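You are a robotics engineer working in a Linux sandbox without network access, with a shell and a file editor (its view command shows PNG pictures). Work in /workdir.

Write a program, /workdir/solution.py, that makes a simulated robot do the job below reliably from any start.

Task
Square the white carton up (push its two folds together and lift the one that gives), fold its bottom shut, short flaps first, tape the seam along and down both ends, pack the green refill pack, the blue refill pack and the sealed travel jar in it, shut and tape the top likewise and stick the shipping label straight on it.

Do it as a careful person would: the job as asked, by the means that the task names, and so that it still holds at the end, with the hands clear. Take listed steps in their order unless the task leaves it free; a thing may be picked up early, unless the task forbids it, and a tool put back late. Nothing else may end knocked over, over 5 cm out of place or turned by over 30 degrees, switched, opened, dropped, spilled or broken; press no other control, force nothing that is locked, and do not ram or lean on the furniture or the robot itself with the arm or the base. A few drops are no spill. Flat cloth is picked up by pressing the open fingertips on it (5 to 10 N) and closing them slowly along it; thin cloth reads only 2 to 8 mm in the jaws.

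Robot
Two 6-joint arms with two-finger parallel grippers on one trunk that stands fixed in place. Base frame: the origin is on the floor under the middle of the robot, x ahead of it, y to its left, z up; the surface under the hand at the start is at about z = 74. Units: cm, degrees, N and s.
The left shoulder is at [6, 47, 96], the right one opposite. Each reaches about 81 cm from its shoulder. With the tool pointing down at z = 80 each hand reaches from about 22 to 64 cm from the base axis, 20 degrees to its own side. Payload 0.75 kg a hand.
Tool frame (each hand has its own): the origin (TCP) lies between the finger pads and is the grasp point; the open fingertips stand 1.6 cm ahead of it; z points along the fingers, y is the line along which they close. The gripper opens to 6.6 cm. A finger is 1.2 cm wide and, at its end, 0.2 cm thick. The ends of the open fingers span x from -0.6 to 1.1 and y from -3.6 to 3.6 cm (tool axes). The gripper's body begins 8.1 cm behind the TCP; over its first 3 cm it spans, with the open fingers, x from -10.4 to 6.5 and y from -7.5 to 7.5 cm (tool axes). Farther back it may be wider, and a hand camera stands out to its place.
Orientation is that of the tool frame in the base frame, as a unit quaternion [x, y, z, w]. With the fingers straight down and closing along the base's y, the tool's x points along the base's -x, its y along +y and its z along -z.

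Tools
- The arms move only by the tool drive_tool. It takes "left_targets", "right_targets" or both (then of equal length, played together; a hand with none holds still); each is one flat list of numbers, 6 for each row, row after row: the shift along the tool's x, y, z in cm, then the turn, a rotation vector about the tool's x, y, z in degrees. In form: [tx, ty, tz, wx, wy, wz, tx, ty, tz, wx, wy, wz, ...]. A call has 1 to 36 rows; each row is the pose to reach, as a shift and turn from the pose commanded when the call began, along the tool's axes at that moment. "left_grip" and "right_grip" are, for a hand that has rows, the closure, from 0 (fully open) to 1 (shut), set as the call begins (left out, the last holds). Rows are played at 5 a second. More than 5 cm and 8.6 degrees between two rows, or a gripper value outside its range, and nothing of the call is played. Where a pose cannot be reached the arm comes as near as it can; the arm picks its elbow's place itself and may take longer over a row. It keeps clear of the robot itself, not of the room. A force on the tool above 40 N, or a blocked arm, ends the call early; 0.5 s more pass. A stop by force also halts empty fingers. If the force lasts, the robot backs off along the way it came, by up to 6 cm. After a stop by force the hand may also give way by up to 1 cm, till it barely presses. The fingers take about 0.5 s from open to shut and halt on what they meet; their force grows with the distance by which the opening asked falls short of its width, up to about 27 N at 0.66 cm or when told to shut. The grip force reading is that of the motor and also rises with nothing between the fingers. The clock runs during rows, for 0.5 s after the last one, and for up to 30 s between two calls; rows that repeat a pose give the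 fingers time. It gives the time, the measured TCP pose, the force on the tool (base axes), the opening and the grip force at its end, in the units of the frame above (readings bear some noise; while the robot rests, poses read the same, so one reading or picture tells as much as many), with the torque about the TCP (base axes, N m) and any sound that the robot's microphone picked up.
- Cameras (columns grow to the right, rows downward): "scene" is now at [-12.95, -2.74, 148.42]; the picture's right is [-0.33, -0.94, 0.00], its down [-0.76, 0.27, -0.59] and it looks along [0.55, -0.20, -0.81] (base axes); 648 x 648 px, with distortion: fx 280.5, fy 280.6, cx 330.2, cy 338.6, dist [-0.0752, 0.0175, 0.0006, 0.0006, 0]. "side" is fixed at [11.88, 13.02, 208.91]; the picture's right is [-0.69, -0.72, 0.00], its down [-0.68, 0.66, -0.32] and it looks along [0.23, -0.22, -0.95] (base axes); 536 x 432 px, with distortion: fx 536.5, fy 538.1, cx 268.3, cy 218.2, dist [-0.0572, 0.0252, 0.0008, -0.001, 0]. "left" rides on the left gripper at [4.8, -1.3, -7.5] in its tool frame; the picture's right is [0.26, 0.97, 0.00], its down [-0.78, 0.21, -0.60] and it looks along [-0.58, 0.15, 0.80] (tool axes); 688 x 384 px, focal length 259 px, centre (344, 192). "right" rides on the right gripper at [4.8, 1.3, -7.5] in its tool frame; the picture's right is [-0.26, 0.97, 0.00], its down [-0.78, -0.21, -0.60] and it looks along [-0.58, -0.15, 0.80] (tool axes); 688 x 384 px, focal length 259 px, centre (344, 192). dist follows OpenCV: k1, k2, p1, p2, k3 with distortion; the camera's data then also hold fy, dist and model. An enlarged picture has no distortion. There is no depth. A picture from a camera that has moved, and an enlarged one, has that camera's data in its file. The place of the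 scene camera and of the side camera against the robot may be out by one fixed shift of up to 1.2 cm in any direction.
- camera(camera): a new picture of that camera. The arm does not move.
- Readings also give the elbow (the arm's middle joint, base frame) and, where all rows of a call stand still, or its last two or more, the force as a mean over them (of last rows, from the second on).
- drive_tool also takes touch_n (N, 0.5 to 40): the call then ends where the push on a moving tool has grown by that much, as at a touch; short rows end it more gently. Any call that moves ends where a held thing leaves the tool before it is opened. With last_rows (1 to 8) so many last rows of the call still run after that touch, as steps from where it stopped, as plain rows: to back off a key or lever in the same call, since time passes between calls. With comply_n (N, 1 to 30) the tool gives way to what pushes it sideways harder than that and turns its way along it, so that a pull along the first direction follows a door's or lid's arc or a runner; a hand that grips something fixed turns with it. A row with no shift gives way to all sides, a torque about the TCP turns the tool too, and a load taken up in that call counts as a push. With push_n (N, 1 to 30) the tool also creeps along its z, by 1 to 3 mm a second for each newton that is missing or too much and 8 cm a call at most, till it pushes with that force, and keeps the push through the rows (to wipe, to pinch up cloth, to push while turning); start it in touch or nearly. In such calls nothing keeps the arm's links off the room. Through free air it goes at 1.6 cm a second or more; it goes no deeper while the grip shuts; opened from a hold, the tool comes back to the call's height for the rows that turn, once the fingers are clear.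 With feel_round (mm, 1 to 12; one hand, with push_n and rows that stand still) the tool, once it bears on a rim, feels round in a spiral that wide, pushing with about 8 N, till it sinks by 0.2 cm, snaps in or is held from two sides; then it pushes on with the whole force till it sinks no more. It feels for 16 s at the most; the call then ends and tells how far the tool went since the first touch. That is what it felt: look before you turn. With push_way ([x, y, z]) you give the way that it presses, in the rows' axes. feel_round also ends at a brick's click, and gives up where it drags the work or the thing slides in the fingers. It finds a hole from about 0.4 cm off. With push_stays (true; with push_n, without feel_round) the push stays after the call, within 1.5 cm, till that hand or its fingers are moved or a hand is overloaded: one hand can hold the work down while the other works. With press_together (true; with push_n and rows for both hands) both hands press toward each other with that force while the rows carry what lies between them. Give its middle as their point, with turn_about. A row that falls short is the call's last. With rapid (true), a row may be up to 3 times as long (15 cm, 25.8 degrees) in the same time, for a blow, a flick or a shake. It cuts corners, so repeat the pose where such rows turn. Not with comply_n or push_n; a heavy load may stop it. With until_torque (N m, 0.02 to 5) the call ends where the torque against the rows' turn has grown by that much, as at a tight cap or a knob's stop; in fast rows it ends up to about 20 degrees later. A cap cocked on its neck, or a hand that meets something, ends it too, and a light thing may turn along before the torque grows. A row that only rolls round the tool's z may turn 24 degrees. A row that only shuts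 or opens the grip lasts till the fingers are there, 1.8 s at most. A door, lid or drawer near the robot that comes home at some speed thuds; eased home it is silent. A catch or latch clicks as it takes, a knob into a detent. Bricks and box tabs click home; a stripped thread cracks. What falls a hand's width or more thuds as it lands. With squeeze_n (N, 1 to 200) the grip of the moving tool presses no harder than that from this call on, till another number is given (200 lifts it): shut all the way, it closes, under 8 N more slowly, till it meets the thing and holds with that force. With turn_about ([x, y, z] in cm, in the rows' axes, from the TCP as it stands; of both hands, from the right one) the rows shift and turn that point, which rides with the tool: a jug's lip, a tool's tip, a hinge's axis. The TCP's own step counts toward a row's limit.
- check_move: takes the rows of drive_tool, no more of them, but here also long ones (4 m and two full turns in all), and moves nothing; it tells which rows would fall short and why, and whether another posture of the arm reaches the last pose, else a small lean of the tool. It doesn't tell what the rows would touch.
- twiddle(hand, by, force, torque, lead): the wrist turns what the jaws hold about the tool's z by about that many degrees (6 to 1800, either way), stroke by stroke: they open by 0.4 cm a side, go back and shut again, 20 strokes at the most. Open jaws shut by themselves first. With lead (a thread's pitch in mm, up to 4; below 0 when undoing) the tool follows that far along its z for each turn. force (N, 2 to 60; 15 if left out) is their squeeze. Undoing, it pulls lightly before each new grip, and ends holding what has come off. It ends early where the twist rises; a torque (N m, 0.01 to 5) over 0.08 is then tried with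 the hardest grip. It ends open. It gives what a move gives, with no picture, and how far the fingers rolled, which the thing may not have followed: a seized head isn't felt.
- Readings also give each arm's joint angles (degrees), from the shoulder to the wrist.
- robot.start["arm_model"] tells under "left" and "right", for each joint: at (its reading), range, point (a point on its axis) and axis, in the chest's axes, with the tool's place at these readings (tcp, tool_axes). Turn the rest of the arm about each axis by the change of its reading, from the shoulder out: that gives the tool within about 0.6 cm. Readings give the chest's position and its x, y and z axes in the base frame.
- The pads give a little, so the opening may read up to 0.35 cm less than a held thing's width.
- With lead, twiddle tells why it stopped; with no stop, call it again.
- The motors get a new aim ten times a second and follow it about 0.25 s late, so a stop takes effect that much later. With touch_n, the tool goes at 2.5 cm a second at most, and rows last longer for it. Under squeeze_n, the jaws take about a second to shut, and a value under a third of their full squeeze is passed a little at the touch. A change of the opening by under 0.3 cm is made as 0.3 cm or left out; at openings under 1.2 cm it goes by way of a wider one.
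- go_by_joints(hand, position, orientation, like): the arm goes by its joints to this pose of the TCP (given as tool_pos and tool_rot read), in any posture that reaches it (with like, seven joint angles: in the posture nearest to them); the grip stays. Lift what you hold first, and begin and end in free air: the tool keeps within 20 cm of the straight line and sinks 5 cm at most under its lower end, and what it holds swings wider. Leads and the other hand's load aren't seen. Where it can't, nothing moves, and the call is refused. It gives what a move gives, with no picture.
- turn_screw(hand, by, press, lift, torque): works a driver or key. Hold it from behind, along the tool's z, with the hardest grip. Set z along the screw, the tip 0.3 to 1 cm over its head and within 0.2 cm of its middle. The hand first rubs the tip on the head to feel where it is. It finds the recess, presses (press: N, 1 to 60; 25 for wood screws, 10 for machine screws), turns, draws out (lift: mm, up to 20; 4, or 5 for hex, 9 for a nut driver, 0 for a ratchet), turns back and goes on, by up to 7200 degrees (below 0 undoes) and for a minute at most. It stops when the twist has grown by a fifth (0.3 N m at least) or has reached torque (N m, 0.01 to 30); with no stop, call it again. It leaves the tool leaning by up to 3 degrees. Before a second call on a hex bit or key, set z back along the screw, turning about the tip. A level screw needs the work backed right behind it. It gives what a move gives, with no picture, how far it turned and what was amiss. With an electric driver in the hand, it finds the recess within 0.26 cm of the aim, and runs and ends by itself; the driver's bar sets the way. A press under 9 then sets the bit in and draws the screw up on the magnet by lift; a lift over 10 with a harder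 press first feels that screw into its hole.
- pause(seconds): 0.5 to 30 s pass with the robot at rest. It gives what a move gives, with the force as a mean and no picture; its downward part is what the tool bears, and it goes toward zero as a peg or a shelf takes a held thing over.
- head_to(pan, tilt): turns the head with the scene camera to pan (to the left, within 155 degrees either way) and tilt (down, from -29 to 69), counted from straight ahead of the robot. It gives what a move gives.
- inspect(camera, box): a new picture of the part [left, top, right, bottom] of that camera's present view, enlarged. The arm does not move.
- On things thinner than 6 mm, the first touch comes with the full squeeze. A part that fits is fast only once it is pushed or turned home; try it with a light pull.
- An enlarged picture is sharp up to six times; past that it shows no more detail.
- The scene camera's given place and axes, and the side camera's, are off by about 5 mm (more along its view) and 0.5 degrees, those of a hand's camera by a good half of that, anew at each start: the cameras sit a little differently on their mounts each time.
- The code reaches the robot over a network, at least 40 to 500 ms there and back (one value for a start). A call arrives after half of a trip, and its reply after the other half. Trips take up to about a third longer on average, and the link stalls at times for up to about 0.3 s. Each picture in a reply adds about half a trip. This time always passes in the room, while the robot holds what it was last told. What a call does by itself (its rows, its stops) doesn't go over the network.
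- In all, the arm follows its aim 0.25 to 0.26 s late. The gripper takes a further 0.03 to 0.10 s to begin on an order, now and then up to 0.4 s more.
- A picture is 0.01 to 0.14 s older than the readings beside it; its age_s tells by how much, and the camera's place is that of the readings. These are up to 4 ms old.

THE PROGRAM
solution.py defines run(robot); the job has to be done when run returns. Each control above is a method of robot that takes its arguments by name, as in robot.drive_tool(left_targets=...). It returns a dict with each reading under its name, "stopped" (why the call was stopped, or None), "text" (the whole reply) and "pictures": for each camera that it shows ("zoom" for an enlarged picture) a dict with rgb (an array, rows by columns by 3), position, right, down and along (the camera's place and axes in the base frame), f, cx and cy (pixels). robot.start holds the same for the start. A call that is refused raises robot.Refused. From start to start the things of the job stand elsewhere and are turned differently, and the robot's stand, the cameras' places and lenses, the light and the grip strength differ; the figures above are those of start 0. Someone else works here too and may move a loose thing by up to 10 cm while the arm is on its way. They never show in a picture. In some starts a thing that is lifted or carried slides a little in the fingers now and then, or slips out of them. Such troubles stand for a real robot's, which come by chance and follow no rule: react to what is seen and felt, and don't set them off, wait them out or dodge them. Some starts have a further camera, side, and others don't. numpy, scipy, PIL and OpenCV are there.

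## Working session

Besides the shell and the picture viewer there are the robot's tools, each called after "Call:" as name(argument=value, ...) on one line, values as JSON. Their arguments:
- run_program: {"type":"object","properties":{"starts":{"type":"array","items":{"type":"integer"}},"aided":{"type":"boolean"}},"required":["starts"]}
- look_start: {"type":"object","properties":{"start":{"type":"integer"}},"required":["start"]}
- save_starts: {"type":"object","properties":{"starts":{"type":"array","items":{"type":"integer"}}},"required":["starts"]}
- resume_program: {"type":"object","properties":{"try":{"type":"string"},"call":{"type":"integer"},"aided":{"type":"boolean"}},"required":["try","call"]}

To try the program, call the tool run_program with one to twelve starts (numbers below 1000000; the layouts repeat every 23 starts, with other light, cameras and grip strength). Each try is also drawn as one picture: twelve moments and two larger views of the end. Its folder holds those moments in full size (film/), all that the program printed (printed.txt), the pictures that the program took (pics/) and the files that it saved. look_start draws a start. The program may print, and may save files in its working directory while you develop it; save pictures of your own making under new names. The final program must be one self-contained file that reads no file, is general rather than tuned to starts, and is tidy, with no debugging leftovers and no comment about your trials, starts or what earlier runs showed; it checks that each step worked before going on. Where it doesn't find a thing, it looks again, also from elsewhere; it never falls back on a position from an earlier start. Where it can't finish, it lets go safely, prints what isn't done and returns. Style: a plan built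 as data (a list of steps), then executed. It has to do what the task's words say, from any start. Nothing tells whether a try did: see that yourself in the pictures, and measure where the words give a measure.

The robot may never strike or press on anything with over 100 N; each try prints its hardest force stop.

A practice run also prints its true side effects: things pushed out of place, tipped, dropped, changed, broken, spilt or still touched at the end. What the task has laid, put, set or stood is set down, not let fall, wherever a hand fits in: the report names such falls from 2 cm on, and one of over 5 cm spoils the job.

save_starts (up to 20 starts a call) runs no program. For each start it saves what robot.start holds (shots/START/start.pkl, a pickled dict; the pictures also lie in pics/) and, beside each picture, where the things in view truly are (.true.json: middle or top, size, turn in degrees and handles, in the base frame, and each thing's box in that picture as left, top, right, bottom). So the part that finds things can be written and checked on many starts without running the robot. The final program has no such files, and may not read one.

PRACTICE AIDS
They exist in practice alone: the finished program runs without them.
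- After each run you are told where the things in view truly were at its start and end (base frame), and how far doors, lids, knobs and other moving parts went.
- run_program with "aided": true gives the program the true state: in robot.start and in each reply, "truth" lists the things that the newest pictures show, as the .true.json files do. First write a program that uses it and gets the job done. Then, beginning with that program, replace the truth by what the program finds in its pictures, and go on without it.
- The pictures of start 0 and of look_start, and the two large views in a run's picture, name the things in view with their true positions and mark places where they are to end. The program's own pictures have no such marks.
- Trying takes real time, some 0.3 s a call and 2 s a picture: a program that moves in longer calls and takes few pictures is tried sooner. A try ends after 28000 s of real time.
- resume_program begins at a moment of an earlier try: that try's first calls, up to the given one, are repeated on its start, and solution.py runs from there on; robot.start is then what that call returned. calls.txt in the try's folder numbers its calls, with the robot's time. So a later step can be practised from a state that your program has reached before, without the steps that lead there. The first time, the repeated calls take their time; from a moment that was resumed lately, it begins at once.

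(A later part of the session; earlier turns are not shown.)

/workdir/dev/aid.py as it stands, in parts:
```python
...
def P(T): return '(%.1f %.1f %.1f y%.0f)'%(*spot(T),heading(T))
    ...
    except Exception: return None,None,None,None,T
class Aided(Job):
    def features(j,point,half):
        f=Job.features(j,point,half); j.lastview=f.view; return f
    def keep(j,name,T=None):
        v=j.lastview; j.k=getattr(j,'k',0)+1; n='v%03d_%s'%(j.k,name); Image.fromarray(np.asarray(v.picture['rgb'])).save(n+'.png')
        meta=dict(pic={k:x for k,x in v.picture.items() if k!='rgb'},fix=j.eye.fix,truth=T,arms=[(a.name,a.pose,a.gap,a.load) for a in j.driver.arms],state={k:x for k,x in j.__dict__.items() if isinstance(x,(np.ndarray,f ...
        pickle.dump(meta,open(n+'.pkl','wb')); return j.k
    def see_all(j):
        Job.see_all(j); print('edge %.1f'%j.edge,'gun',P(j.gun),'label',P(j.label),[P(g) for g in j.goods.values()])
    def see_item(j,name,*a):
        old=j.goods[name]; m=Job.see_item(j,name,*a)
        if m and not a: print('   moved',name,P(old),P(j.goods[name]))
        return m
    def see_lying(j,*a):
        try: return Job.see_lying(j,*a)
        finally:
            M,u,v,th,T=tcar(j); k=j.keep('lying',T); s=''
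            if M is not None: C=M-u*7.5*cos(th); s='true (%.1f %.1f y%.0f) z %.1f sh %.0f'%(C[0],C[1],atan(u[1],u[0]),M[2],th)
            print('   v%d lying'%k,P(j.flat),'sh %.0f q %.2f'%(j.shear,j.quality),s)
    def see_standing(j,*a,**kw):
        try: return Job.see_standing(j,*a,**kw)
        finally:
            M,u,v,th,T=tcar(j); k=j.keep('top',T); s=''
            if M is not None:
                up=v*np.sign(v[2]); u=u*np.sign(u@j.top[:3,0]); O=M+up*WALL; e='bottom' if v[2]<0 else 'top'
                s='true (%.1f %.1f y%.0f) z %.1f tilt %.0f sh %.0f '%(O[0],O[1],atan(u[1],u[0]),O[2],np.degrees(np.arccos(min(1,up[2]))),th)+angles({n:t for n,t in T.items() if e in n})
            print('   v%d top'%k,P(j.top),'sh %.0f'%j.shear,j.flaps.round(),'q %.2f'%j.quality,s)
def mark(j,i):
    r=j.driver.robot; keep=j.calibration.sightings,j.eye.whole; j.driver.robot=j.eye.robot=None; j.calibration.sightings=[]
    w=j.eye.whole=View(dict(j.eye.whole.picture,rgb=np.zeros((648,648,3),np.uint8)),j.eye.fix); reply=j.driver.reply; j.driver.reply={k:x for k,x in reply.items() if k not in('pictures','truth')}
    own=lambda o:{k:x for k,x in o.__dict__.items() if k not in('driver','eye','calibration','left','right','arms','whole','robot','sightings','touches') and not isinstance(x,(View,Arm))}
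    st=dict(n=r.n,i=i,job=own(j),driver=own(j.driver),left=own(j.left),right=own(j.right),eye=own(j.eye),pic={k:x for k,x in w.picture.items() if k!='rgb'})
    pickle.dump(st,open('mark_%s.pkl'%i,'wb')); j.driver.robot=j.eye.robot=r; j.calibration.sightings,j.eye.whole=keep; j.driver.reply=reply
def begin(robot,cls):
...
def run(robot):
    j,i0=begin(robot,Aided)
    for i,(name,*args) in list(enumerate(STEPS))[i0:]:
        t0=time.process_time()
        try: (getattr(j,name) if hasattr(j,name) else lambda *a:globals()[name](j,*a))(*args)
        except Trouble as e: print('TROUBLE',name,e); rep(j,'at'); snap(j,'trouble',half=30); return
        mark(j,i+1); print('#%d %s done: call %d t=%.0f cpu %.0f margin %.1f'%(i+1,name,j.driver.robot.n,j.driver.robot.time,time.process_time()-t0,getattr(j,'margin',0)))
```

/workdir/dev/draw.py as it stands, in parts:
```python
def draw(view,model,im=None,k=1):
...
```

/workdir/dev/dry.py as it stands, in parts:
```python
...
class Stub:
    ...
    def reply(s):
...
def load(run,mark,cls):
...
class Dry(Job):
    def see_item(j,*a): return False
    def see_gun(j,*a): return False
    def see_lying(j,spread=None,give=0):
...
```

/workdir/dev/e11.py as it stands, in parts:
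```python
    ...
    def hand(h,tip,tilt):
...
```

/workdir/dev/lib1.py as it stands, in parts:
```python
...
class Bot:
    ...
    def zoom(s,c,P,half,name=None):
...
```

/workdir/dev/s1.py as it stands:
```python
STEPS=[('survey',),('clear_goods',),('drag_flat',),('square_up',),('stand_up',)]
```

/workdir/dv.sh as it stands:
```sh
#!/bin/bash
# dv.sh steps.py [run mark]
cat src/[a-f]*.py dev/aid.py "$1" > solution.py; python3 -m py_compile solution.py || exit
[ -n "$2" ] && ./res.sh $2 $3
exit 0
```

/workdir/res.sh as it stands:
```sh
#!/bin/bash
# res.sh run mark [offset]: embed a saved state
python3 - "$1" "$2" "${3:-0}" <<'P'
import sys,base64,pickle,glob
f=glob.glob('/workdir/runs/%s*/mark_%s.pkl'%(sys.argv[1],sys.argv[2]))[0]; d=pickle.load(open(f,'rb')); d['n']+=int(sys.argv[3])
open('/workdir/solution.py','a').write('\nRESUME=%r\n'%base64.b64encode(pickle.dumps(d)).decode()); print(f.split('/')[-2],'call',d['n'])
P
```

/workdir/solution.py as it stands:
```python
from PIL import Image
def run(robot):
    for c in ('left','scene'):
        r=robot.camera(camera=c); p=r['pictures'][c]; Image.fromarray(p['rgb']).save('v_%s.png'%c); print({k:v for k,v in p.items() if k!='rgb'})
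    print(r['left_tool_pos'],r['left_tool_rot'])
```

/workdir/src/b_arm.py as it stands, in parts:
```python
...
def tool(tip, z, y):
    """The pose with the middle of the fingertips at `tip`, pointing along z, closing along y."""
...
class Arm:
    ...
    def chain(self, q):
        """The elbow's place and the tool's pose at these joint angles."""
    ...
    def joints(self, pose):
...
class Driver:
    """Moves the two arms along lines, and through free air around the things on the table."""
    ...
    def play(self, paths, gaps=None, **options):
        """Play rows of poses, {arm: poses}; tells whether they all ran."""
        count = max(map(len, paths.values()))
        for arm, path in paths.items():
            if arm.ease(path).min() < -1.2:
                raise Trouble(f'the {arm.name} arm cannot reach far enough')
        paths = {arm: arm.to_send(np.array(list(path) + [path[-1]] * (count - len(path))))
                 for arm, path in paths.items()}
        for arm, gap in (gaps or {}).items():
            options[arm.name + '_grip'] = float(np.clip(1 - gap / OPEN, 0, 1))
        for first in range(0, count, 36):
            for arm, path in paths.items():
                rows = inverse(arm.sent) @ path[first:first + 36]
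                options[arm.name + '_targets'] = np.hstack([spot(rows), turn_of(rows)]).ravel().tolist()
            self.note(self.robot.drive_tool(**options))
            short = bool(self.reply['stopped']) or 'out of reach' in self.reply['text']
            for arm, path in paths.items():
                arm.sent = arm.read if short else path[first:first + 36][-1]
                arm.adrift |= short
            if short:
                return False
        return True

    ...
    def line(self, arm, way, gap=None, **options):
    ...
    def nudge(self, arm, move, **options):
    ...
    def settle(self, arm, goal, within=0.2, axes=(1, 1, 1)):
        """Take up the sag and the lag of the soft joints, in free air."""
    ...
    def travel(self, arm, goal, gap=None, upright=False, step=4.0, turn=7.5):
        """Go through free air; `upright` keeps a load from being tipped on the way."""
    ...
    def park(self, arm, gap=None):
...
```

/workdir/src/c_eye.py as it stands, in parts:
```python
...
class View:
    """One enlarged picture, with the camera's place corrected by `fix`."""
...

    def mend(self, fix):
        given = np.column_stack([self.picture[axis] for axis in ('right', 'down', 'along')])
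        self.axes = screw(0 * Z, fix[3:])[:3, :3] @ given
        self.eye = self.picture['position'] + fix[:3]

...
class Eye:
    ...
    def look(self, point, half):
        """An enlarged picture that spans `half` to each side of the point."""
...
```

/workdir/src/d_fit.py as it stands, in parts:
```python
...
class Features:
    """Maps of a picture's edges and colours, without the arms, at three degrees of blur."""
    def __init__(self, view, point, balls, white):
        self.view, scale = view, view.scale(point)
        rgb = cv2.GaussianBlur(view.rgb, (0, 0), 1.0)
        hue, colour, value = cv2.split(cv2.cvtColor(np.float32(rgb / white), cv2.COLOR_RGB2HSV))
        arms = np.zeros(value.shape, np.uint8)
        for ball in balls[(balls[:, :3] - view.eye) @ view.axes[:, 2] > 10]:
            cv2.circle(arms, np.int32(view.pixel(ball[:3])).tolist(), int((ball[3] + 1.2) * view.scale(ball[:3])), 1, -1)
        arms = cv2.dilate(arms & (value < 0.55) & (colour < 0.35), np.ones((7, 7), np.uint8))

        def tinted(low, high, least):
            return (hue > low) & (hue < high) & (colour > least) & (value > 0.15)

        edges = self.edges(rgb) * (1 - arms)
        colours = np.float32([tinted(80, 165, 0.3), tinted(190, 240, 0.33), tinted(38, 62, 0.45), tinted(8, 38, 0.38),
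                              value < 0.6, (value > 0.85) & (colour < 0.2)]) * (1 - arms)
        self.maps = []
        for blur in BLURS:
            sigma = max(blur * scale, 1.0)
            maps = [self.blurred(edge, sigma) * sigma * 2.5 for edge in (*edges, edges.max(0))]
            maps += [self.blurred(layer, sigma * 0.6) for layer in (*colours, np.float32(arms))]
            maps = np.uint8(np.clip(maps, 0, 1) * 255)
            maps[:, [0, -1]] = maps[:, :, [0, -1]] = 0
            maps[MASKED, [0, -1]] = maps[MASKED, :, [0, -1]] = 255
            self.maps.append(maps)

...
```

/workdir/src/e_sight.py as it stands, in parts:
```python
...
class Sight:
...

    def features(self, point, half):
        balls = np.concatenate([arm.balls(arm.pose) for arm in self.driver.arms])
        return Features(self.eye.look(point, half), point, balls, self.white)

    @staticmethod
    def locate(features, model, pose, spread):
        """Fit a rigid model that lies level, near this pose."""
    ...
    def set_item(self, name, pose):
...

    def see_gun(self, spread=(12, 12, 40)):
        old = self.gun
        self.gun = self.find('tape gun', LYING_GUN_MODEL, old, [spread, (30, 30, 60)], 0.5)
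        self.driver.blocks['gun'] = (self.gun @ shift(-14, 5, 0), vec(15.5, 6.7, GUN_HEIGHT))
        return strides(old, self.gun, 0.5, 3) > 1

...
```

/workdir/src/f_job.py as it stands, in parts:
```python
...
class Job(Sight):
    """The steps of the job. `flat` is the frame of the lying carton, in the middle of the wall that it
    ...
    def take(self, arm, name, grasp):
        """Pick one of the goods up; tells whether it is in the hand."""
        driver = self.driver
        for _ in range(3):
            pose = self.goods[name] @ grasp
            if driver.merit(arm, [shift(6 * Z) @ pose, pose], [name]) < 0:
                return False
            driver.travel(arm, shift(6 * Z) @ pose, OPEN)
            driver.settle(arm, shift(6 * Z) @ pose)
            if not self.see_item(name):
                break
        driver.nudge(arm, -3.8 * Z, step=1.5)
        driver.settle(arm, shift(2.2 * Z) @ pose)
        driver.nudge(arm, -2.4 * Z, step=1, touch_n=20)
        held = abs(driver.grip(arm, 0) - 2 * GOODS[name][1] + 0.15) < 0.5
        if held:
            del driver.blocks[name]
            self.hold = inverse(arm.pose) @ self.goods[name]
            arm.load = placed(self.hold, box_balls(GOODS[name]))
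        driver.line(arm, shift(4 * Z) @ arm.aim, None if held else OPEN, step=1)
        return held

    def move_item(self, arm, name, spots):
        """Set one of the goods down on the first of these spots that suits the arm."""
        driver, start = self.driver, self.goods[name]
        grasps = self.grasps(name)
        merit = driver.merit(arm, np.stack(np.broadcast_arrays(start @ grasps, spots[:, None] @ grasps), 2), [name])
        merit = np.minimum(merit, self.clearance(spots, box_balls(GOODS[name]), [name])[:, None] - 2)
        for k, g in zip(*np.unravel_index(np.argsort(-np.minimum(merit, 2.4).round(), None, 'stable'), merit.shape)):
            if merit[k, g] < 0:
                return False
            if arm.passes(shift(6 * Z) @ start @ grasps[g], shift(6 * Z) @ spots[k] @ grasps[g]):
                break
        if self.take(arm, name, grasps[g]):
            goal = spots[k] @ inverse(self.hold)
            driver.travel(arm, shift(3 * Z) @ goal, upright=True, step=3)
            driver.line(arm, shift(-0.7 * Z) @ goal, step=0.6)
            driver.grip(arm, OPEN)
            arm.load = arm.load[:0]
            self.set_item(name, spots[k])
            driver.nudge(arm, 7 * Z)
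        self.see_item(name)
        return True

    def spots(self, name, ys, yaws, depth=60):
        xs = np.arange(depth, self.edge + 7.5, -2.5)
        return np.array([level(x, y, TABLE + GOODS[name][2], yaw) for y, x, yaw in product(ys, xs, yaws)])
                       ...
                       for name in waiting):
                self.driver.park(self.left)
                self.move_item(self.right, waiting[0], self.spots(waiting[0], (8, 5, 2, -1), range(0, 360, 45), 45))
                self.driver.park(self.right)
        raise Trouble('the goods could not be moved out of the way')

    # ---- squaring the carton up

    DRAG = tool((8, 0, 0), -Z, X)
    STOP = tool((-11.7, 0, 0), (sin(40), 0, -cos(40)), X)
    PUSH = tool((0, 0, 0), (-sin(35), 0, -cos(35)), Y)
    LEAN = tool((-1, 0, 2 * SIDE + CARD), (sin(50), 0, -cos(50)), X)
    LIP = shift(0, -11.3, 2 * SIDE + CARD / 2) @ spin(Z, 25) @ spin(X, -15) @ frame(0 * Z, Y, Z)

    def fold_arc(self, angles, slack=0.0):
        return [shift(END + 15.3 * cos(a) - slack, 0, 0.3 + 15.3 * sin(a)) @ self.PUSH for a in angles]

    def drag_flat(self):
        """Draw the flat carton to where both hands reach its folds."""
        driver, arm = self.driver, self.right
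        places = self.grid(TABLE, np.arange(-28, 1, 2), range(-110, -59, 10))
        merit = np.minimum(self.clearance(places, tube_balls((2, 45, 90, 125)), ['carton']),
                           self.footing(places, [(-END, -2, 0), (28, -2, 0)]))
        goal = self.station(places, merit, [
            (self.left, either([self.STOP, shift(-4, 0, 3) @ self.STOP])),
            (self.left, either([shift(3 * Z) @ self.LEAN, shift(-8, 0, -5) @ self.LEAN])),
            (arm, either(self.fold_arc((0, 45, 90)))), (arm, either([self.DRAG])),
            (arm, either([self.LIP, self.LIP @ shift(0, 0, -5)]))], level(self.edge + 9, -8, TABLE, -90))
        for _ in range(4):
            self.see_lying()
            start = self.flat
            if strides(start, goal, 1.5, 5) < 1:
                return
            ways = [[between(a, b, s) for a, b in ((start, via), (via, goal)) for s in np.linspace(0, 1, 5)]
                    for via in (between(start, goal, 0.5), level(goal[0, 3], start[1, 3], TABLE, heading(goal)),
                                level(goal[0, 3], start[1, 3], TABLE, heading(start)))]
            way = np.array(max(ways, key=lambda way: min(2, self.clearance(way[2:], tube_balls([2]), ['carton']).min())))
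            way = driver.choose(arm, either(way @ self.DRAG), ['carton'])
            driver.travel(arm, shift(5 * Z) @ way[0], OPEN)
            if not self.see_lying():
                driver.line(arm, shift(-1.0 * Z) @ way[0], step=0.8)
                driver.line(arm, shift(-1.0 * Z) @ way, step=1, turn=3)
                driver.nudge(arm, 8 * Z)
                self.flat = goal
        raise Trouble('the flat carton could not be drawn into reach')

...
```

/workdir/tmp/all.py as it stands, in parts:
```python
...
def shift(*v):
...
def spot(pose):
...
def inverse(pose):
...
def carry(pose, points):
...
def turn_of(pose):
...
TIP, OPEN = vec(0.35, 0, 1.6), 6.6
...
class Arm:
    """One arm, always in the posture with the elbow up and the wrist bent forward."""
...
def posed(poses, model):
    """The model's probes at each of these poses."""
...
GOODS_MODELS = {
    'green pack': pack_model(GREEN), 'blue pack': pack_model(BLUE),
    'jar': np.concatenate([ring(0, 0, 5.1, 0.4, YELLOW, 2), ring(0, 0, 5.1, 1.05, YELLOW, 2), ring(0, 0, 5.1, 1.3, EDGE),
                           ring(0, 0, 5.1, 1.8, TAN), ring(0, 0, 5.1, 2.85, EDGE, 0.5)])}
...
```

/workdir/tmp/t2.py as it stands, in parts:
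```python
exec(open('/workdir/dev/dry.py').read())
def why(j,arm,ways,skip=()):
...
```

Call:
resume_program(try="runs/080_start4", call=86)

```text
start 4: the program crashed; ended at 185 s after 2 calls; force stops 0; side effects: none; picture: runs/081_start4/film.png
truly, at the start (base frame, cm): white carton middle [41.8, -15.2, 74.2], turned -83.0 degrees; refill pack middle [27.1, 10.4, 76.0], turned -79.0 degrees; white carton inside top [36.3, -15.9, 81.8], turned -83.0 degrees; refill pack middle [36.3, 15.5, 76.0], turned 77.0 degrees; sealed travel jar middle [42.0, 28.5, 79.1], turned 160.0 degrees; shipping label middle [46.7, 13.5, 81.5], turned -83.0 degrees; white carton left bottom flap middle [31.9, -12.9, 74.8], turned to 0.0 degrees (shut 90.0, open 0.0); white carton front bottom flap middle [32.0, -16.4, 74.2], turned to 0.0 degrees (shut 90.0, open 0.0); white carton left wall middle [41.3, -11.7, 74.8], turned to 2.0 degrees (shut 90.0, open 0.0); label feeder middle [49.3, 13.8, 77.7], turned -83.0 degrees; white carton left top flap middle [50.7, -10.4, 74.8], turned to 0.0 degrees (shut 90.0, open 0.0); white carton back bottom flap middle [33.9, -31.3, 75.1], turned to 0.0 degrees (shut 90.0, open 0.0); white carton front top flap middle [51.6, -13.9, 74.2], turned to 0.0 degrees (shut 90.0, open 0.0); white carton back wall middle [43.7, -30.0, 75.1], turned to 178.0 degrees (shut 90.0, open 0.0); white carton back top flap middle [53.5, -28.7, 75.1], turned to 0.0 degrees (shut 90.0, open 0.0); leaflet middle [69.8, -19.6, 87.3], turned -87.0 degrees
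truly, at the end (base frame, cm): white carton middle [41.8, -15.2, 74.2], turned -83.0 degrees; refill pack middle [27.1, 10.4, 76.0], turned -79.0 degrees; white carton inside top [36.3, -15.9, 81.8], turned -83.0 degrees; refill pack middle [36.3, 15.5, 76.0], turned 77.0 degrees; sealed travel jar middle [42.0, 28.5, 79.1], turned 160.0 degrees; shipping label middle [46.7, 13.5, 81.5], turned -83.0 degrees; label feeder middle [49.3, 13.8, 77.7], turned -83.0 degrees; white carton left bottom flap middle [31.9, -12.9, 74.8], turned to 0.0 degrees (shut 90.0, open 0.0); white carton left wall middle [41.3, -11.7, 74.8], turned to 2.0 degrees (shut 90.0, open 0.0); white carton front bottom flap middle [32.0, -16.4, 74.2], turned to 0.0 degrees (shut 90.0, open 0.0); white carton left top flap middle [50.7, -10.4, 74.8], turned to 0.0 degrees (shut 90.0, open 0.0); white carton front top flap middle [51.6, -13.9, 74.2], turned to 0.0 degrees (shut 90.0, open 0.0)
truly, parts that move: white carton left bottom flap turns from 90 (shut) to 0 (open) degrees: 0 at the start, 0 to 0 on the way, 0 at the end; white carton front bottom flap turns from 90 (shut) to 0 (open) degrees: 0 at the start, 0 to 0 on the way, 0 at the end; white carton left wall turns from 90 (shut) to 0 (open) degrees: 2 at the start, 2 to 2 on the way, 2 at the end; white carton left top flap turns from 90 (shut) to 0 (open) degrees: 0 at the start, 0 to 0 on the way, 0 at the end; white carton back bottom flap turns from 90 (shut) to 0 (open) degrees: 0 at the start, 0 to 0 on the way, 0 at the end; white carton front top flap turns from 90 (shut) to 0 (open) degrees: 0 at the start, 0 to 0 on the way, 0 at the end; white carton back wall turns from 90 (shut) to 0 (open) degrees: 178 at the start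, 178 to 178 on the way, 178 at the end; white carton back top flap turns from 90 (shut) to 0 (open) degrees: 0 at the start, 0 to 0 on the way, 0 at the end
{'position': array([24.46, 17.26, 90.65]), 'right': array([0.9097, 0.4136, 0.037 ]), 'down': array([ 0.3201, -0.7551,  0.5721]), 'along': array([ 0.2646, -0.5085, -0.8194]), 'f': 259.4, 'cx': 344.0, 'cy': 192.0, 'age_s': 0.046}
{'position': array([-12.14,  -1.49, 149.01]), 'right': array([-0.172 , -0.9851,  0.    ]), 'down': array([-0.7553,  0.1319, -0.6419]), 'along': array([ 0.6324, -0.1104, -0.7668]), 'f': 334.2, 'cx': 330.2, 'cy': 338.6, 'fy': 334.3, 'dist': array([-0.0752,  0.0175,  0.0006,  0.0006,  0.    ]), 'model': 'radial', 'age_s': 0.039}
Traceback (most recent call last):
  File "solution.py", line 5, in run
    print(r['left_tool_pos'],r['left_tool_rot'])
          ~^^^^^^^^^^^^^^^^^
KeyError: 'left_tool_pos'
```

```bash
cd /workdir; python3 mont.py tmp/m.png 2 384 runs/081*/v_left.png runs/080*/v003*.png
```

```text
(1072, 384)
```

View /workdir/tmp/m.png

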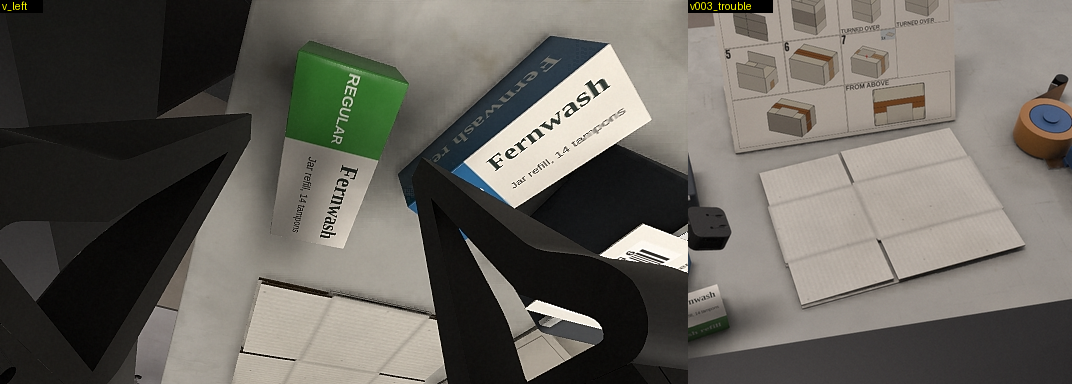

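```bash
cd /workdir; python3 - <<'E'
s=open('src/c_eye.py').read()
s=s.replace('''    def mend(self, fix):
        self.fix = fix
''','''    def look_from(self, arm):
        """A picture from the camera on this hand."""
        picture = self.robot.camera(camera=arm.name)['pictures'][arm.name]
        error = arm.pose @ inverse(arm.read)
        return View(picture, np.r_[carry(error, picture['position']) - picture['position'], turn_of(error)])

    def mend(self, fix):
        self.fix = fix
''')
open('src/c_eye.py','w').write(s)
s=open('src/d_fit.py').read()
s=s.replace("view.axes[:, 2] > 10]","view.axes[:, 2] > balls[:, 3] + 1]")
open('src/d_fit.py','w').write(s)
s=open('src/e_sight.py').read()
s=s.replace('''    def features(self, point, half):
        balls = np.concatenate([arm.balls(arm.pose) for arm in self.driver.arms])
        return Features(self.eye.look(point, half), point, balls, self.white)
''','''    def features(self, point, half=None, hand=None):
        """Of the scene camera's picture about a point, or of the picture from a hand."""
        balls = np.concatenate([arm.balls(arm.pose) for arm in self.driver.arms])
        if hand is None:
            return Features(self.eye.look(point, half), point, balls, self.white)
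        view = self.eye.look_from(hand)
        grey = (view.grey > 0.45 * np.percentile(view.grey, 95)) & (np.ptp(view.rgb, axis=2) < 0.25 * view.grey)
        return Features(view, point, balls, np.percentile(view.rgb[grey], 35, axis=0))
''')
s=s.replace('''    def see_gun(''','''    def see_item_from(self, arm, name):
        """Tells whether the item lies under the hand."""
        old = self.goods[name]
        new, self.quality = self.locate(self.features(spot(old), hand=arm), GOODS_MODELS[name], old,
                                        (2, 2, 0 if name == 'jar' else 15))
        if self.quality > 0.5:
            self.set_item(name, new)
        return self.quality > 0.5

    def see_gun(''')
open('src/e_sight.py','w').write(s)
s=open('src/f_job.py').read()
a=s.index("        for _ in range(3):\n            pose = self.goods[name] @ grasp"); b=s.index("        driver.settle(arm, shift(2.2 * Z) @ pose)")
s=s[:a]+'''        driver.travel(arm, shift(6 * Z) @ self.goods[name] @ grasp, OPEN)
        if not self.see_item_from(arm, name):
            return False
        pose = self.goods[name] @ grasp
        driver.line(arm, [shift(5 * Z) @ pose, shift(2.2 * Z) @ pose], step=1.5)
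'''+s[b:]
s=s.replace('''            driver.nudge(arm, 7 * Z)
        self.see_item(name)
        return True''','''            driver.nudge(arm, 7 * Z)
            if self.see_item_from(arm, name):
                return True
        driver.park(arm)
        self.see_item(name)
        return True''')
open('src/f_job.py','w').write(s)
s=open('dev/aid.py').read()
s=s.replace('''    def features(j,point,half):
        f=Job.features(j,point,half)''','''    def see_item_from(j,arm,name):
        old=j.goods[name]; r=Job.see_item_from(j,arm,name); print('   v%d hand'%j.keep('hand'),name,P(old),'->',P(j.goods[name]),'q %.2f'%j.quality); return r
    def features(j,*a,**k):
        f=Job.features(j,*a,**k)''')
open('dev/aid.py','w').write(s)
s=open('dev/dry.py').read()
s=s.replace("    def see_gun(j","    def see_item_from(j,*a): return True\n    def see_gun(j")
open('dev/dry.py','w').write(s)
E
./dv.sh dev/s1.py 080 1
```

```text
080_start4 call 81
```

Call:
resume_program(try="runs/080_start4", call=81, aided=true)

```text
start 4: the program ran to its end; ended at 299 s after 71 calls; force stops 7, the hardest at 45 N; side effects: none; picture: runs/082_start4/film.png
truly, at the start (base frame, cm): white carton middle [41.8, -15.2, 74.2], turned -83.0 degrees; refill pack middle [27.1, 10.4, 76.0], turned -79.0 degrees; white carton inside top [36.3, -15.9, 81.8], turned -83.0 degrees; refill pack middle [36.3, 15.5, 76.0], turned 77.0 degrees; sealed travel jar middle [42.0, 28.5, 79.1], turned 160.0 degrees; shipping label middle [46.7, 13.5, 81.5], turned -83.0 degrees; white carton left bottom flap middle [31.9, -12.9, 74.8], turned to 0.0 degrees (shut 90.0, open 0.0); white carton front bottom flap middle [32.0, -16.4, 74.2], turned to 0.0 degrees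 (shut 90.0, open 0.0); white carton left wall middle [41.3, -11.7, 74.8], turned to 2.0 degrees (shut 90.0, open 0.0); label feeder middle [49.3, 13.8, 77.7], turned -83.0 degrees; white carton left top flap middle [50.7, -10.4, 74.8], turned to 0.0 degrees (shut 90.0, open 0.0); white carton back bottom flap middle [33.9, -31.3, 75.1], turned to 0.0 degrees (shut 90.0, open 0.0); white carton front top flap middle [51.6, -13.9, 74.2], turned to 0.0 degrees (shut 90.0, open 0.0); white carton back wall middle [43.7, -30.0, 75.1], turned to 178.0 degrees (shut 90.0, open 0.0); white carton back top flap middle [53.5, -28.7, 75.1], turned to 0.0 degrees (shut 90.0, open 0.0); leaflet middle [69.8, -19.6, 87.3], turned -87.0 degrees
truly, at the end (base frame, cm): white carton middle [40.2, -10.2, 74.2], turned -84.0 degrees; refill pack middle [59.0, 38.1, 76.0], turned 2.0 degrees; white carton inside top [34.7, -10.8, 81.8], turned -84.0 degrees; refill pack middle [42.4, 38.2, 76.0], turned -1.0 degrees; sealed travel jar middle [42.0, 28.5, 79.1], turned 160.0 degrees; shipping label middle [46.7, 13.5, 81.5], turned -83.0 degrees; white carton back wall middle [41.9, -25.1, 75.1], turned to 178.0 degrees (shut 90.0, open 0.0); white carton back bottom flap middle [32.0, -26.2, 75.1], turned to 0.0 degrees (shut 90.0, open 0.0); white carton front bottom flap middle [30.3, -11.3, 74.2], turned to 0.1 degrees (shut 90.0, open 0.0); white carton left wall middle [39.8, -6.7, 74.8], turned to 2.0 degrees (shut 90.0, open 0.0); white carton left bottom flap middle [30.3, -7.8, 74.8], turned to 0.0 degrees (shut 90.0, open 0.0); white carton back top flap middle [51.7, -24.0, 75.1], turned to 0.0 degrees (shut 90.0, open 0.0); white carton front top flap middle [50.0,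 -9.1, 74.2], turned to 0.1 degrees (shut 90.0, open 0.0); white carton left top flap middle [49.2, -5.6, 74.8], turned to 0.0 degrees (shut 90.0, open 0.0); leaflet middle [69.8, -19.6, 87.3], turned -87.0 degrees; label feeder middle [49.3, 13.8, 77.7], turned -83.0 degrees
truly, parts that move: white carton left bottom flap turns from 90 (shut) to 0 (open) degrees: 0 at the start, 0 to 0 on the way, 0 at the end; white carton front bottom flap turns from 90 (shut) to 0 (open) degrees: 0 at the start, 0 to 0.1 on the way, 0.1 at the end; white carton left wall turns from 90 (shut) to 0 (open) degrees: 2 at the start, 2 to 2 on the way, 2 at the end; white carton left top flap turns from 90 (shut) to 0 (open) degrees: 0 at the start, 0 to 0 on the way, 0 at the end; white carton back bottom flap turns from 90 (shut) to 0 (open) degrees: 0 at the start, 0 to 0 on the way, 0 at the end; white carton front top flap turns from 90 (shut) to 0 (open) degrees: 0 at the start, 0 to 0.1 on the way, 0.1 at the end; white carton back wall turns from 90 (shut) to 0 (open) degrees: 178 at the start, 178 to 178 on the way, 178 at the end; white carton back top flap turns from 90 (shut) to 0 (open) degrees: 0 at the start, 0 to 0 on the way, 0 at the end
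   v3 hand green pack (27.2 10.1 76.0 y-79) -> (27.0 9.7 76.0 y-79) q 0.82
   v4 hand green pack (60.0 38.0 76.0 y0) -> (59.8 37.6 76.0 y1) q 0.87
   v5 hand blue pack (36.5 15.3 76.0 y77) -> (36.2 15.1 76.0 y77) q 0.74
   v6 hand blue pack (42.5 38.0 76.0 y0) -> (42.7 38.2 76.0 y-2) q 0.73
#2 clear_goods done: call 108 t=235 cpu 4 margin 0.0
   v7 lying (42.0 -15.5 74.0 y-83) sh 2 q 0.61 
   v8 lying (42.0 -15.5 74.0 y-83) sh 2 q 0.62 true (41.8 -15.2 y-83) z 74.7 sh 2
   [116 drive_tool] stopped in row 9 (right hand): the force on the tool passed its limit at 43 N (the reading []
   [117 drive_tool] stopped in row 5 (right hand): the force on the tool passed its limit at 45 N (the reading []
   v9 lying (42.8 -15.1 74.0 y-83) sh 2 q 0.63 true (42.5 -14.8 y-83) z 74.7 sh 2
   v10 lying (42.8 -15.1 74.0 y-84) sh 2 q 0.61 true (42.5 -14.8 y-83) z 74.7 sh 2
   [127 drive_tool] stopped in row 9 (right hand): the force on the tool passed its limit at 42 N (the reading []
   [128 drive_tool] stopped in row 5 (right hand): the force on the tool passed its limit at 42 N (the reading []
   v11 lying (43.5 -14.8 74.0 y-84) sh 2 q 0.62 true (43.3 -14.4 y-84) z 74.7 sh 2
   v12 lying (43.5 -14.7 74.0 y-84) sh 2 q 0.61 true (43.3 -14.4 y-84) z 74.7 sh 2
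   [138 drive_tool] stopped in row 9 (right hand): the force on the tool passed its limit at 40 N (the reading []
   [139 drive_tool] stopped in row 6 (right hand): the force on the tool passed its limit at 41 N (the reading []
   v13 lying (44.1 -14.5 74.0 y-85) sh 2 q 0.60 true (43.9 -14.1 y-85) z 74.7 sh 2
   v14 lying (44.1 -14.5 74.0 y-85) sh 2 q 0.61 true (43.9 -14.1 y-85) z 74.7 sh 2
   [149 drive_tool] stopped in row 9 (right hand): the force on the tool passed its limit at 40 N (the reading []
TROUBLE drag_flat the flat carton could not be drawn into reach
   at l tip [ 21.5  51.9 105.9] err [-0.1 -0.1 -0.5] F [-0.6 -0.3 -0.1] w 6.61 ease 7.0
   at r tip [ 39.3 -18.3  79.9] err [-0.4 -0.4 -1.1] F [-0.8  1.3 -6.4] w 6.59 ease 6.4
```

```bash
cd /workdir; python3 - <<'E'
s=open('src/f_job.py').read()
s=s.replace('''                driver.line(arm, shift(-1.0 * Z) @ way[0], step=0.8)
                driver.line(arm, shift(-1.0 * Z) @ way, step=1, turn=3)
''','''                driver.line(arm, way[0], step=0.8)
                driver.line(arm, way, step=1, turn=3, push_n=7)
''').replace("DRAG = tool((8, 0, 0), -Z, X)","DRAG = tool((8, 0, 1.3), -Z, X)")
open('src/f_job.py','w').write(s)
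s=open('src/b_arm.py').read()
s=s.replace("arm.adrift |= short","arm.adrift |= short or 'push_n' in options")
open('src/b_arm.py','w').write(s)
s=open('dev/aid.py').read()
s=s.replace("            return r\n        return g","            if 'push_n' in kw: print('   push',[(h[0],r[h+'_contact_force']) for h in('left','right') if h+'_targets' in kw],[l[:200] for l in r['text'].split('\\n') if 'push' in l])\n            return r\n        return g")
open('dev/aid.py','w').write(s)
E
./dv.sh dev/s1.py 082 2
```

```text
082_start4 call 108
```

Call:
resume_program(try="runs/082_start4", call=108, aided=true)

```text
start 4: the program ran to its end; ended at 292 s after 35 calls; force stops 2, the hardest at 40 N; side effects: order box is still touched; picture: runs/083_start4/film.png
truly, at the start (base frame, cm): white carton middle [41.8, -15.2, 74.2], turned -83.0 degrees; refill pack middle [27.1, 10.4, 76.0], turned -79.0 degrees; white carton inside top [36.3, -15.9, 81.8], turned -83.0 degrees; refill pack middle [36.3, 15.5, 76.0], turned 77.0 degrees; sealed travel jar middle [42.0, 28.5, 79.1], turned 160.0 degrees; shipping label middle [46.7, 13.5, 81.5], turned -83.0 degrees; white carton left bottom flap middle [31.9, -12.9, 74.8], turned to 0.0 degrees (shut 90.0, open 0.0); white carton front bottom flap middle [32.0, -16.4, 74.2], turned to 0.0 degrees (shut 90.0, open 0.0); white carton left wall middle [41.3, -11.7, 74.8], turned to 2.0 degrees (shut 90.0, open 0.0); label feeder middle [49.3, 13.8, 77.7], turned -83.0 degrees; white carton left top flap middle [50.7, -10.4, 74.8], turned to 0.0 degrees (shut 90.0, open 0.0); white carton back bottom flap middle [33.9, -31.3, 75.1], turned to 0.0 degrees (shut 90.0, open 0.0); white carton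 front top flap middle [51.6, -13.9, 74.2], turned to 0.0 degrees (shut 90.0, open 0.0); white carton back wall middle [43.7, -30.0, 75.1], turned to 178.0 degrees (shut 90.0, open 0.0); white carton back top flap middle [53.5, -28.7, 75.1], turned to 0.0 degrees (shut 90.0, open 0.0); leaflet middle [69.8, -19.6, 87.3], turned -87.0 degrees
truly, at the end (base frame, cm): white carton middle [38.4, -8.6, 74.2], turned -82.0 degrees; refill pack middle [59.0, 38.1, 76.0], turned 2.0 degrees; white carton inside top [33.0, -9.4, 81.8], turned -82.0 degrees; refill pack middle [42.4, 38.2, 76.0], turned -1.0 degrees; sealed travel jar middle [42.0, 28.5, 79.1], turned 160.0 degrees; shipping label middle [46.7, 13.5, 81.5], turned -83.0 degrees; white carton right wall middle [41.1, -27.0, 74.4], turned to 2.0 degrees (shut 90.0, open 0.0); white carton back wall middle [40.6, -23.5, 75.1], turned to 178.0 degrees (shut 90.0, open 0.0); white carton left wall middle [37.9, -5.2, 74.8], turned to 2.0 degrees (shut 90.0, open 0.0); white carton right top flap middle [50.5, -25.5, 74.4], turned to -0.0 degrees (shut 90.0, open 0.0); white carton left bottom flap middle [28.5, -6.6, 74.8], turned to 0.0 degrees (shut 90.0, open 0.0); white carton back top flap middle [50.4, -22.0, 75.1], turned to 0.0 degrees (shut 90.0, open 0.0); white carton back bottom flap middle [30.8, -24.9, 75.1], turned to 0.0 degrees (shut 90.0, open 0.0); white carton left top flap middle [47.3, -3.8, 74.8], turned to 0.0 degrees (shut 90.0, open 0.0); white carton front bottom flap middle [28.6, -10.1, 74.2], turned to 0.1 degrees (shut 90.0, open 0.0); white carton front top flap middle [48.2, -7.2, 74.2], turned to 0.1 degrees (shut 90.0, open 0.0)
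truly, parts that move: white carton left bottom flap turns from 90 (shut) to 0 (open) degrees: 0 at the start, 0 to 0 on the way, 0 at the end; white carton front bottom flap turns from 90 (shut) to 0 (open) degrees: 0 at the start, 0 to 0.1 on the way, 0.1 at the end; white carton left wall turns from 90 (shut) to 0 (open) degrees: 2 at the start, 2 to 2 on the way, 2 at the end; white carton left top flap turns from 90 (shut) to 0 (open) degrees: 0 at the start, 0 to 0 on the way, 0 at the end; white carton back bottom flap turns from 90 (shut) to 0 (open) degrees: 0 at the start, 0 to 0 on the way, 0 at the end; white carton front top flap turns from 90 (shut) to 0 (open) degrees: 0 at the start, 0 to 0.1 on the way, 0.1 at the end; white carton back wall turns from 90 (shut) to 0 (open) degrees: 178 at the start, 178 to 178 on the way, 178 at the end; white carton back top flap turns from 90 (shut) to 0 (open) degrees: 0 at the start, 0 to 0 on the way, 0 at the end
   v7 lying (42.0 -15.5 74.0 y-83) sh 2 q 0.60 
   v8 lying (42.0 -15.5 74.0 y-83) sh 2 q 0.61 true (41.8 -15.2 y-83) z 74.7 sh 2
   push [('r', [-6.5, -10.3, 11.0])] []
   v9 lying (39.0 -10.9 74.0 y-82) sh 2 q 0.63 true (38.8 -10.6 y-81) z 74.7 sh 2
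#3 drag_flat done: call 121 t=255 cpu 5 margin 1.0
   v10 lying (39.0 -10.9 74.0 y-82) sh 2 q 0.64 true (38.8 -10.6 y-81) z 74.7 sh 2
   [128 drive_tool] stopped in row 10 (left hand): the force on the tool passed its limit at 40 N (the reading []
   [129 drive_tool] stopped in row 13 (right hand): the force on the tool passed its limit at 40 N (the readin []
   v11 lying (38.4 -8.9 74.0 y-82) sh 4 q 0.71 true (38.4 -8.6 y-81) z 74.7 sh 2
   v12 lying (38.5 -8.9 74.0 y-82) sh 4 q 0.70 true (38.4 -8.6 y-81) z 74.7 sh 2
   v13 lying (38.5 -8.9 74.0 y-82) sh 4 q 0.68 true (38.4 -8.6 y-81) z 74.7 sh 2
TROUBLE square_up neither fold gave
   at l tip [36.8  2.1 74.4] err [ 0.  -0.   0.1] F [ 1.  -1.1 -0.1] w 0.0 ease 3.5
   at r tip [ 41.7 -30.1  78.5] err [ 0.1 -0.9 -0.5] F [ 7.7  0.4 -5.8] w 0.0 ease 10.6
```

```bash
cd /workdir; python3 - <<'E'
s=open('dev/aid.py').read()
s=s.replace("class Aided(Job):",'''LOG=[]
_play=Driver.play
def play(d,paths,*a,**k):
    r=_play(d,paths,*a,**k)
    for arm in paths:
        if not arm.adrift: LOG.append((arm.name,arm.sent,arm.read,arm.force,np.array(d.reply[arm.name+'_ft_torque']),len(arm.load)))
    if getattr(d,'loud',0): print('     [%d]'%d.robot.n,*['%s tip %s err %s F %s w %.1f'%(a.name[0],carry(inverse(d.ref())@a.pose,TIP),(spot(a.pose)-spot(a.aim))@d.ref()[:3,:3],a.force@d.ref()[:3,:3],a.gap) for a in paths],'' if r else 'STOP')
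    return r
Driver.play=play
def loud(j,on=1): j.driver.loud=on; Driver.ref=lambda d:j.top if hasattr(j,'top') else j.flat
class Aided(Job):''')
s=s.replace("        mark(j,i+1); print","        pickle.dump(LOG,open('log.pkl','wb')); mark(j,i+1); print")
s=s.replace("    j,i0=begin(robot,Aided)\n","    j,i0=begin(robot,Aided); loud(j,0)\n")
s=s.replace("        t0=time.process_time()\n        try: (getattr","        t0=time.process_time(); loud(j,name in globals().get('LOUD',()))\n        try: (getattr")
open('dev/aid.py','w').write(s)
E
echo "LOUD=['square_up']" >> dev/s1.py; cat dev/s1.py; sed -i "s/STEPS=\(.*\)LOUD/STEPS=\1\nLOUD/" dev/s1.py; ./dv.sh dev/s1.py
```

```text
STEPS=[('survey',),('clear_goods',),('drag_flat',),('square_up',),('stand_up',)]
LOUD=['square_up']
```

Call:
run_program(starts=[12], aided=true)

```text
start 12: the program ran to its end; ended at 301 s after 153 calls; force stops 0; side effects: none; picture: runs/084_start12/film.png
truly, at the start (base frame, cm): white carton middle [40.0, -12.5, 74.2], turned -90.0 degrees; refill pack middle [26.2, 9.2, 76.0], turned 78.0 degrees; white carton inside top [34.5, -12.5, 81.8], turned -90.0 degrees; refill pack middle [37.0, 10.0, 76.0], turned -93.0 degrees; sealed travel jar middle [27.2, 27.3, 79.1], turned 106.0 degrees; shipping label middle [50.0, 14.0, 81.5], turned -90.0 degrees; white carton left bottom flap middle [30.5, -9.0, 74.8], turned to 0.0 degrees (shut 90.0, open 0.0); white carton left wall middle [40.0, -9.0, 74.8], turned to 2.0 degrees (shut 90.0, open 0.0); white carton front bottom flap middle [30.1, -12.5, 74.2], turned to 0.0 degrees (shut 90.0, open 0.0); white carton left top flap middle [49.5, -9.0, 74.8], turned to 0.0 degrees (shut 90.0, open 0.0);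 white carton front top flap middle [49.9, -12.5, 74.2], turned to 0.0 degrees (shut 90.0, open 0.0); white carton back bottom flap middle [30.1, -27.5, 75.1], turned to 0.0 degrees (shut 90.0, open 0.0); white carton back wall middle [40.0, -27.5, 75.1], turned to 178.0 degrees (shut 90.0, open 0.0); white carton back top flap middle [49.9, -27.5, 75.1], turned to 0.0 degrees (shut 90.0, open 0.0); label feeder middle [52.6, 14.0, 77.7], turned -90.0 degrees
truly, at the end (base frame, cm): white carton middle [36.8, -6.2, 74.2], turned -86.0 degrees; refill pack middle [60.8, 37.8, 76.0], turned 0.0 degrees; white carton inside top [31.3, -6.6, 81.8], turned -86.0 degrees; refill pack middle [43.3, 37.7, 76.0], turned -179.0 degrees; sealed travel jar middle [27.2, 27.3, 79.1], turned 106.0 degrees; shipping label middle [50.0, 14.0, 81.5], turned -90.0 degrees; white carton back wall middle [37.7, -21.2, 75.1], turned to 178.0 degrees (shut 90.0, open 0.0); white carton left wall middle [36.5, -2.7, 74.8], turned to 2.0 degrees (shut 90.0, open 0.0); white carton back top flap middle [47.6, -20.6, 75.1], turned to 0.0 degrees (shut 90.0, open 0.0); white carton back bottom flap middle [27.9, -21.8, 75.1], turned to 0.0 degrees (shut 90.0, open 0.0); white carton front top flap middle [46.6, -5.6, 74.2], turned to 0.1 degrees (shut 90.0, open 0.0); white carton front bottom flap middle [26.9, -6.9, 74.2], turned to 0.1 degrees (shut 90.0, open 0.0); white carton left top flap middle [46.0, -2.1, 74.8], turned to 0.0 degrees (shut 90.0, open 0.0); white carton left bottom flap middle [27.1, -3.4, 74.8], turned to 0.0 degrees (shut 90.0, open 0.0); label feeder middle [52.6, 14.0, 77.7], turned -90.0 degrees; leaflet middle [74.9, -20.0, 87.3], turned -90.0 degrees
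truly, parts that move: white carton left bottom flap turns from 90 (shut) to 0 (open) degrees: 0 at the start, 0 to 0 on the way, 0 at the end; white carton left wall turns from 90 (shut) to 0 (open) degrees: 2 at the start, 2 to 2 on the way, 2 at the end; white carton front bottom flap turns from 90 (shut) to 0 (open) degrees: 0 at the start, 0 to 0.1 on the way, 0.1 at the end; white carton left top flap turns from 90 (shut) to 0 (open) degrees: 0 at the start, 0 to 0 on the way, 0 at the end; white carton front top flap turns from 90 (shut) to 0 (open) degrees: 0 at the start, 0 to 0.1 on the way, 0.1 at the end; white carton back bottom flap turns from 90 (shut) to 0 (open) degrees: 0 at the start, 0 to 0 on the way, 0 at the end; white carton back wall turns from 90 (shut) to 0 (open) degrees: 178 at the start, 178 to 178 on the way, 178 at the end; white carton back top flap turns from 90 (shut) to 0 (open) degrees: 0 at the start, 0 to 0 on the way, 0 at the end
   v1 lying (39.5 -12.5 74.0 y-90) sh 2 q 0.69 
edge 22.0 gun (55.4 -54.7 76.9 y11) label (49.3 13.9 81.5 y0) ['(25.7 9.0 76.0 y78)', '(36.4 9.8 76.0 y87)', '(26.6 27.0 79.1 y0)']
   v2 lying (39.6 -12.5 74.0 y-90) sh 2 q 0.68 
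edge 26.8 gun (55.6 -54.7 76.9 y12) label (49.4 13.9 81.5 y0) ['(27.8 16.2 76.0 y77)', '(36.5 9.8 76.0 y87)', '(26.7 27.1 79.1 y0)']
#1 survey done: call 81 t=157 cpu 26 margin 0.0
   v3 hand green pack (27.8 16.2 76.0 y77) -> (28.0 15.7 76.0 y76) q 0.87
   v4 hand green pack (60.0 38.0 76.0 y0) -> (60.3 37.7 76.0 y-0) q 0.95
   v5 hand blue pack (36.5 9.8 76.0 y87) -> (36.9 9.5 76.0 y87) q 0.53
   v6 hand blue pack (42.5 38.0 76.0 y0) -> (42.5 38.0 76.0 y0) q 0.48
   moved blue pack (42.5 38.0 76.0 y0) (42.5 37.5 76.0 y2)
#2 clear_goods done: call 109 t=233 cpu 4 margin 0.0
   v7 lying (39.7 -12.5 74.0 y-90) sh 2 q 0.71 
   v8 lying (39.6 -12.5 74.0 y-90) sh 2 q 0.68 true (40.0 -12.5 y-90) z 74.7 sh 2
   push [('r', [-7.5, -10.8, 12.4])] []
   v9 lying (37.6 -6.5 74.0 y-86) sh 2 q 0.64 true (37.9 -6.4 y-87) z 74.7 sh 2
   v10 lying (37.6 -6.4 74.0 y-86) sh 2 q 0.64 true (37.9 -6.4 y-87) z 74.7 sh 2
   push [('r', [-8.0, -9.9, 10.5])] []
   v11 lying (36.8 -6.3 74.0 y-86) sh 2 q 0.64 true (37.1 -6.3 y-87) z 74.7 sh 2
   v12 lying (36.8 -6.3 74.0 y-87) sh 2 q 0.64 true (37.1 -6.3 y-87) z 74.7 sh 2
   push [('r', [-7.7, -10.0, 10.7])] []
   v13 lying (36.4 -6.4 74.0 y-86) sh 2 q 0.66 true (36.8 -6.3 y-87) z 74.7 sh 2
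   v14 lying (36.5 -6.4 74.0 y-86) sh 2 q 0.66 true (36.8 -6.3 y-87) z 74.7 sh 2
   push [('r', [-7.9, -9.9, 10.0])] []
TROUBLE drag_flat the flat carton could not be drawn into reach
   at l tip [ 21.5  52.  106. ] err [-0.1 -0.  -0.4] F [ 0.1  0.5 -0.6] w 6.6 ease 7.0
   at r tip [ 37.6 -14.2  81.5] err [-0.4 -0.7 -1.8] F [ 3.6  4.7 -5.6] w 6.58 ease 5.4
```

```bash
cd /workdir; cat > dev/see.py <<'E'
exec(open('/workdir/dev/dry.py').read())
from PIL import Image
def view(run,k):
    f=glob.glob('/workdir/runs/%s*/v%03d*.pkl'%(run,k))[0]; m=pickle.load(open(f,'rb')); v=View(dict(m['pic'],rgb=np.array(Image.open(f[:-3]+'png'))),m['fix']); v.meta=m; v.state=m['state']
    v.balls=[]
    for n,p,g,l in m['arms']: a=Arm(n); a.gap=g; a.load=l; v.balls.append(a.balls(p))
    v.balls=np.concatenate(v.balls); return v
E
ls runs/084*/pics | grep -c zoom.png; python3 - <<'E'
exec(open('/workdir/dev/see.py').read())
import json
fs=sorted(glob.glob('/workdir/runs/084*/pics/*zoom.json')); w=[f for f in fs if json.load(open(f)).get('f',json.load(open(f)).get('focal',0))<900]; print([f[-13:] for f in w])
v=view('084',6); im=draw(v,posed(v.state['goods']['blue pack'],GOODS_MODELS['blue pack']))
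print(v.rgb[200,300],v.rgb[100,340])
cv2.imwrite('/workdir/tmp/a.png',im[...,::-1])
L=pickle.load(open(glob.glob('/workdir/runs/084*/log.pkl')[0],'rb')); print(len(L))
A=[];B=[]
for n,s,r,F,T,l in L:
    a=Arm(n); q=a.joints(r); dq=np.radians(a.joints(s)-q); J=[]
    for k in range(6):
        p=a.chain(q+np.eye(6)[k]*.01)[1]; J.append(np.r_[(spot(p)-spot(a.chain(q)[1]))/100,np.radians(turn_of(p@inverse(a.chain(q)[1])))]/np.radians(.01))
    A.append(dq); B.append(-np.array(J)@np.r_[F,T])
A=np.array(A);B=np.array(B)
for k in range(6): p=np.polyfit(B[:,k],A[:,k],1); print(k,'K %.1f Nm/rad'%(1/p[0]),'bias %.2f deg'%np.degrees(p[1]),'res %.2f'%np.degrees(np.std(A[:,k]-np.polyval(p,B[:,k]))),'sd %.2f'%np.degrees(A[:,k].std()),'tau sd %.2f'%B[:,k].std())
E
```

```text
51
['008_zoom.json', '056_zoom.json', '057_zoom.json', '059_zoom.json', '062_zoom.json', '066_zoom.json', '069_zoom.json', '087_zoom.json', '088_zoom.json', '090_zoom.json', '092_zoom.json', '097_zoom.json', '099_zoom.json']
[114. 112. 103.] [48. 45. 39.]
45
0 K -625.8 Nm/rad bias 0.07 deg res 0.31 sd 0.32 tau sd 0.62
1 K 238.4 Nm/rad bias -0.57 deg res 0.40 sd 0.65 tau sd 2.14
2 K 413.6 Nm/rad bias -0.37 deg res 0.30 sd 0.40 tau sd 1.92
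3 K -244.1 Nm/rad bias 0.09 deg res 0.29 sd 0.30 tau sd 0.25
4 K 420.3 Nm/rad bias 0.11 deg res 0.34 sd 0.38 tau sd 1.30
5 K 79.8 Nm/rad bias 0.01 deg res 0.35 sd 0.35 tau sd 0.05
```

```bash
cd /workdir; python3 mont.py tmp/m.png 3 384 tmp/a.png runs/084*/pics/056_zoom.png runs/084*/pics/087_zoom.png; ls runs/084*/pics | grep zoom.png | tr '\n' ' ' | cut -c250-560
```

```text
(1456, 384)
8_zoom.png 059_zoom.png 061_zoom.png 062_zoom.png 063_zoom.png 064_zoom.png 065_zoom.png 066_zoom.png 068_zoom.png 069_zoom.png 087_zoom.png 088_zoom.png 089_zoom.png 090_zoom.png 091_zoom.png 092_zoom.png 093_zoom.png 095_zoom.png 096_zoom.png 097_zoom.png 098_zoom.png 099_zoom.png 133_zoom.png 135_zoom.png 1
```

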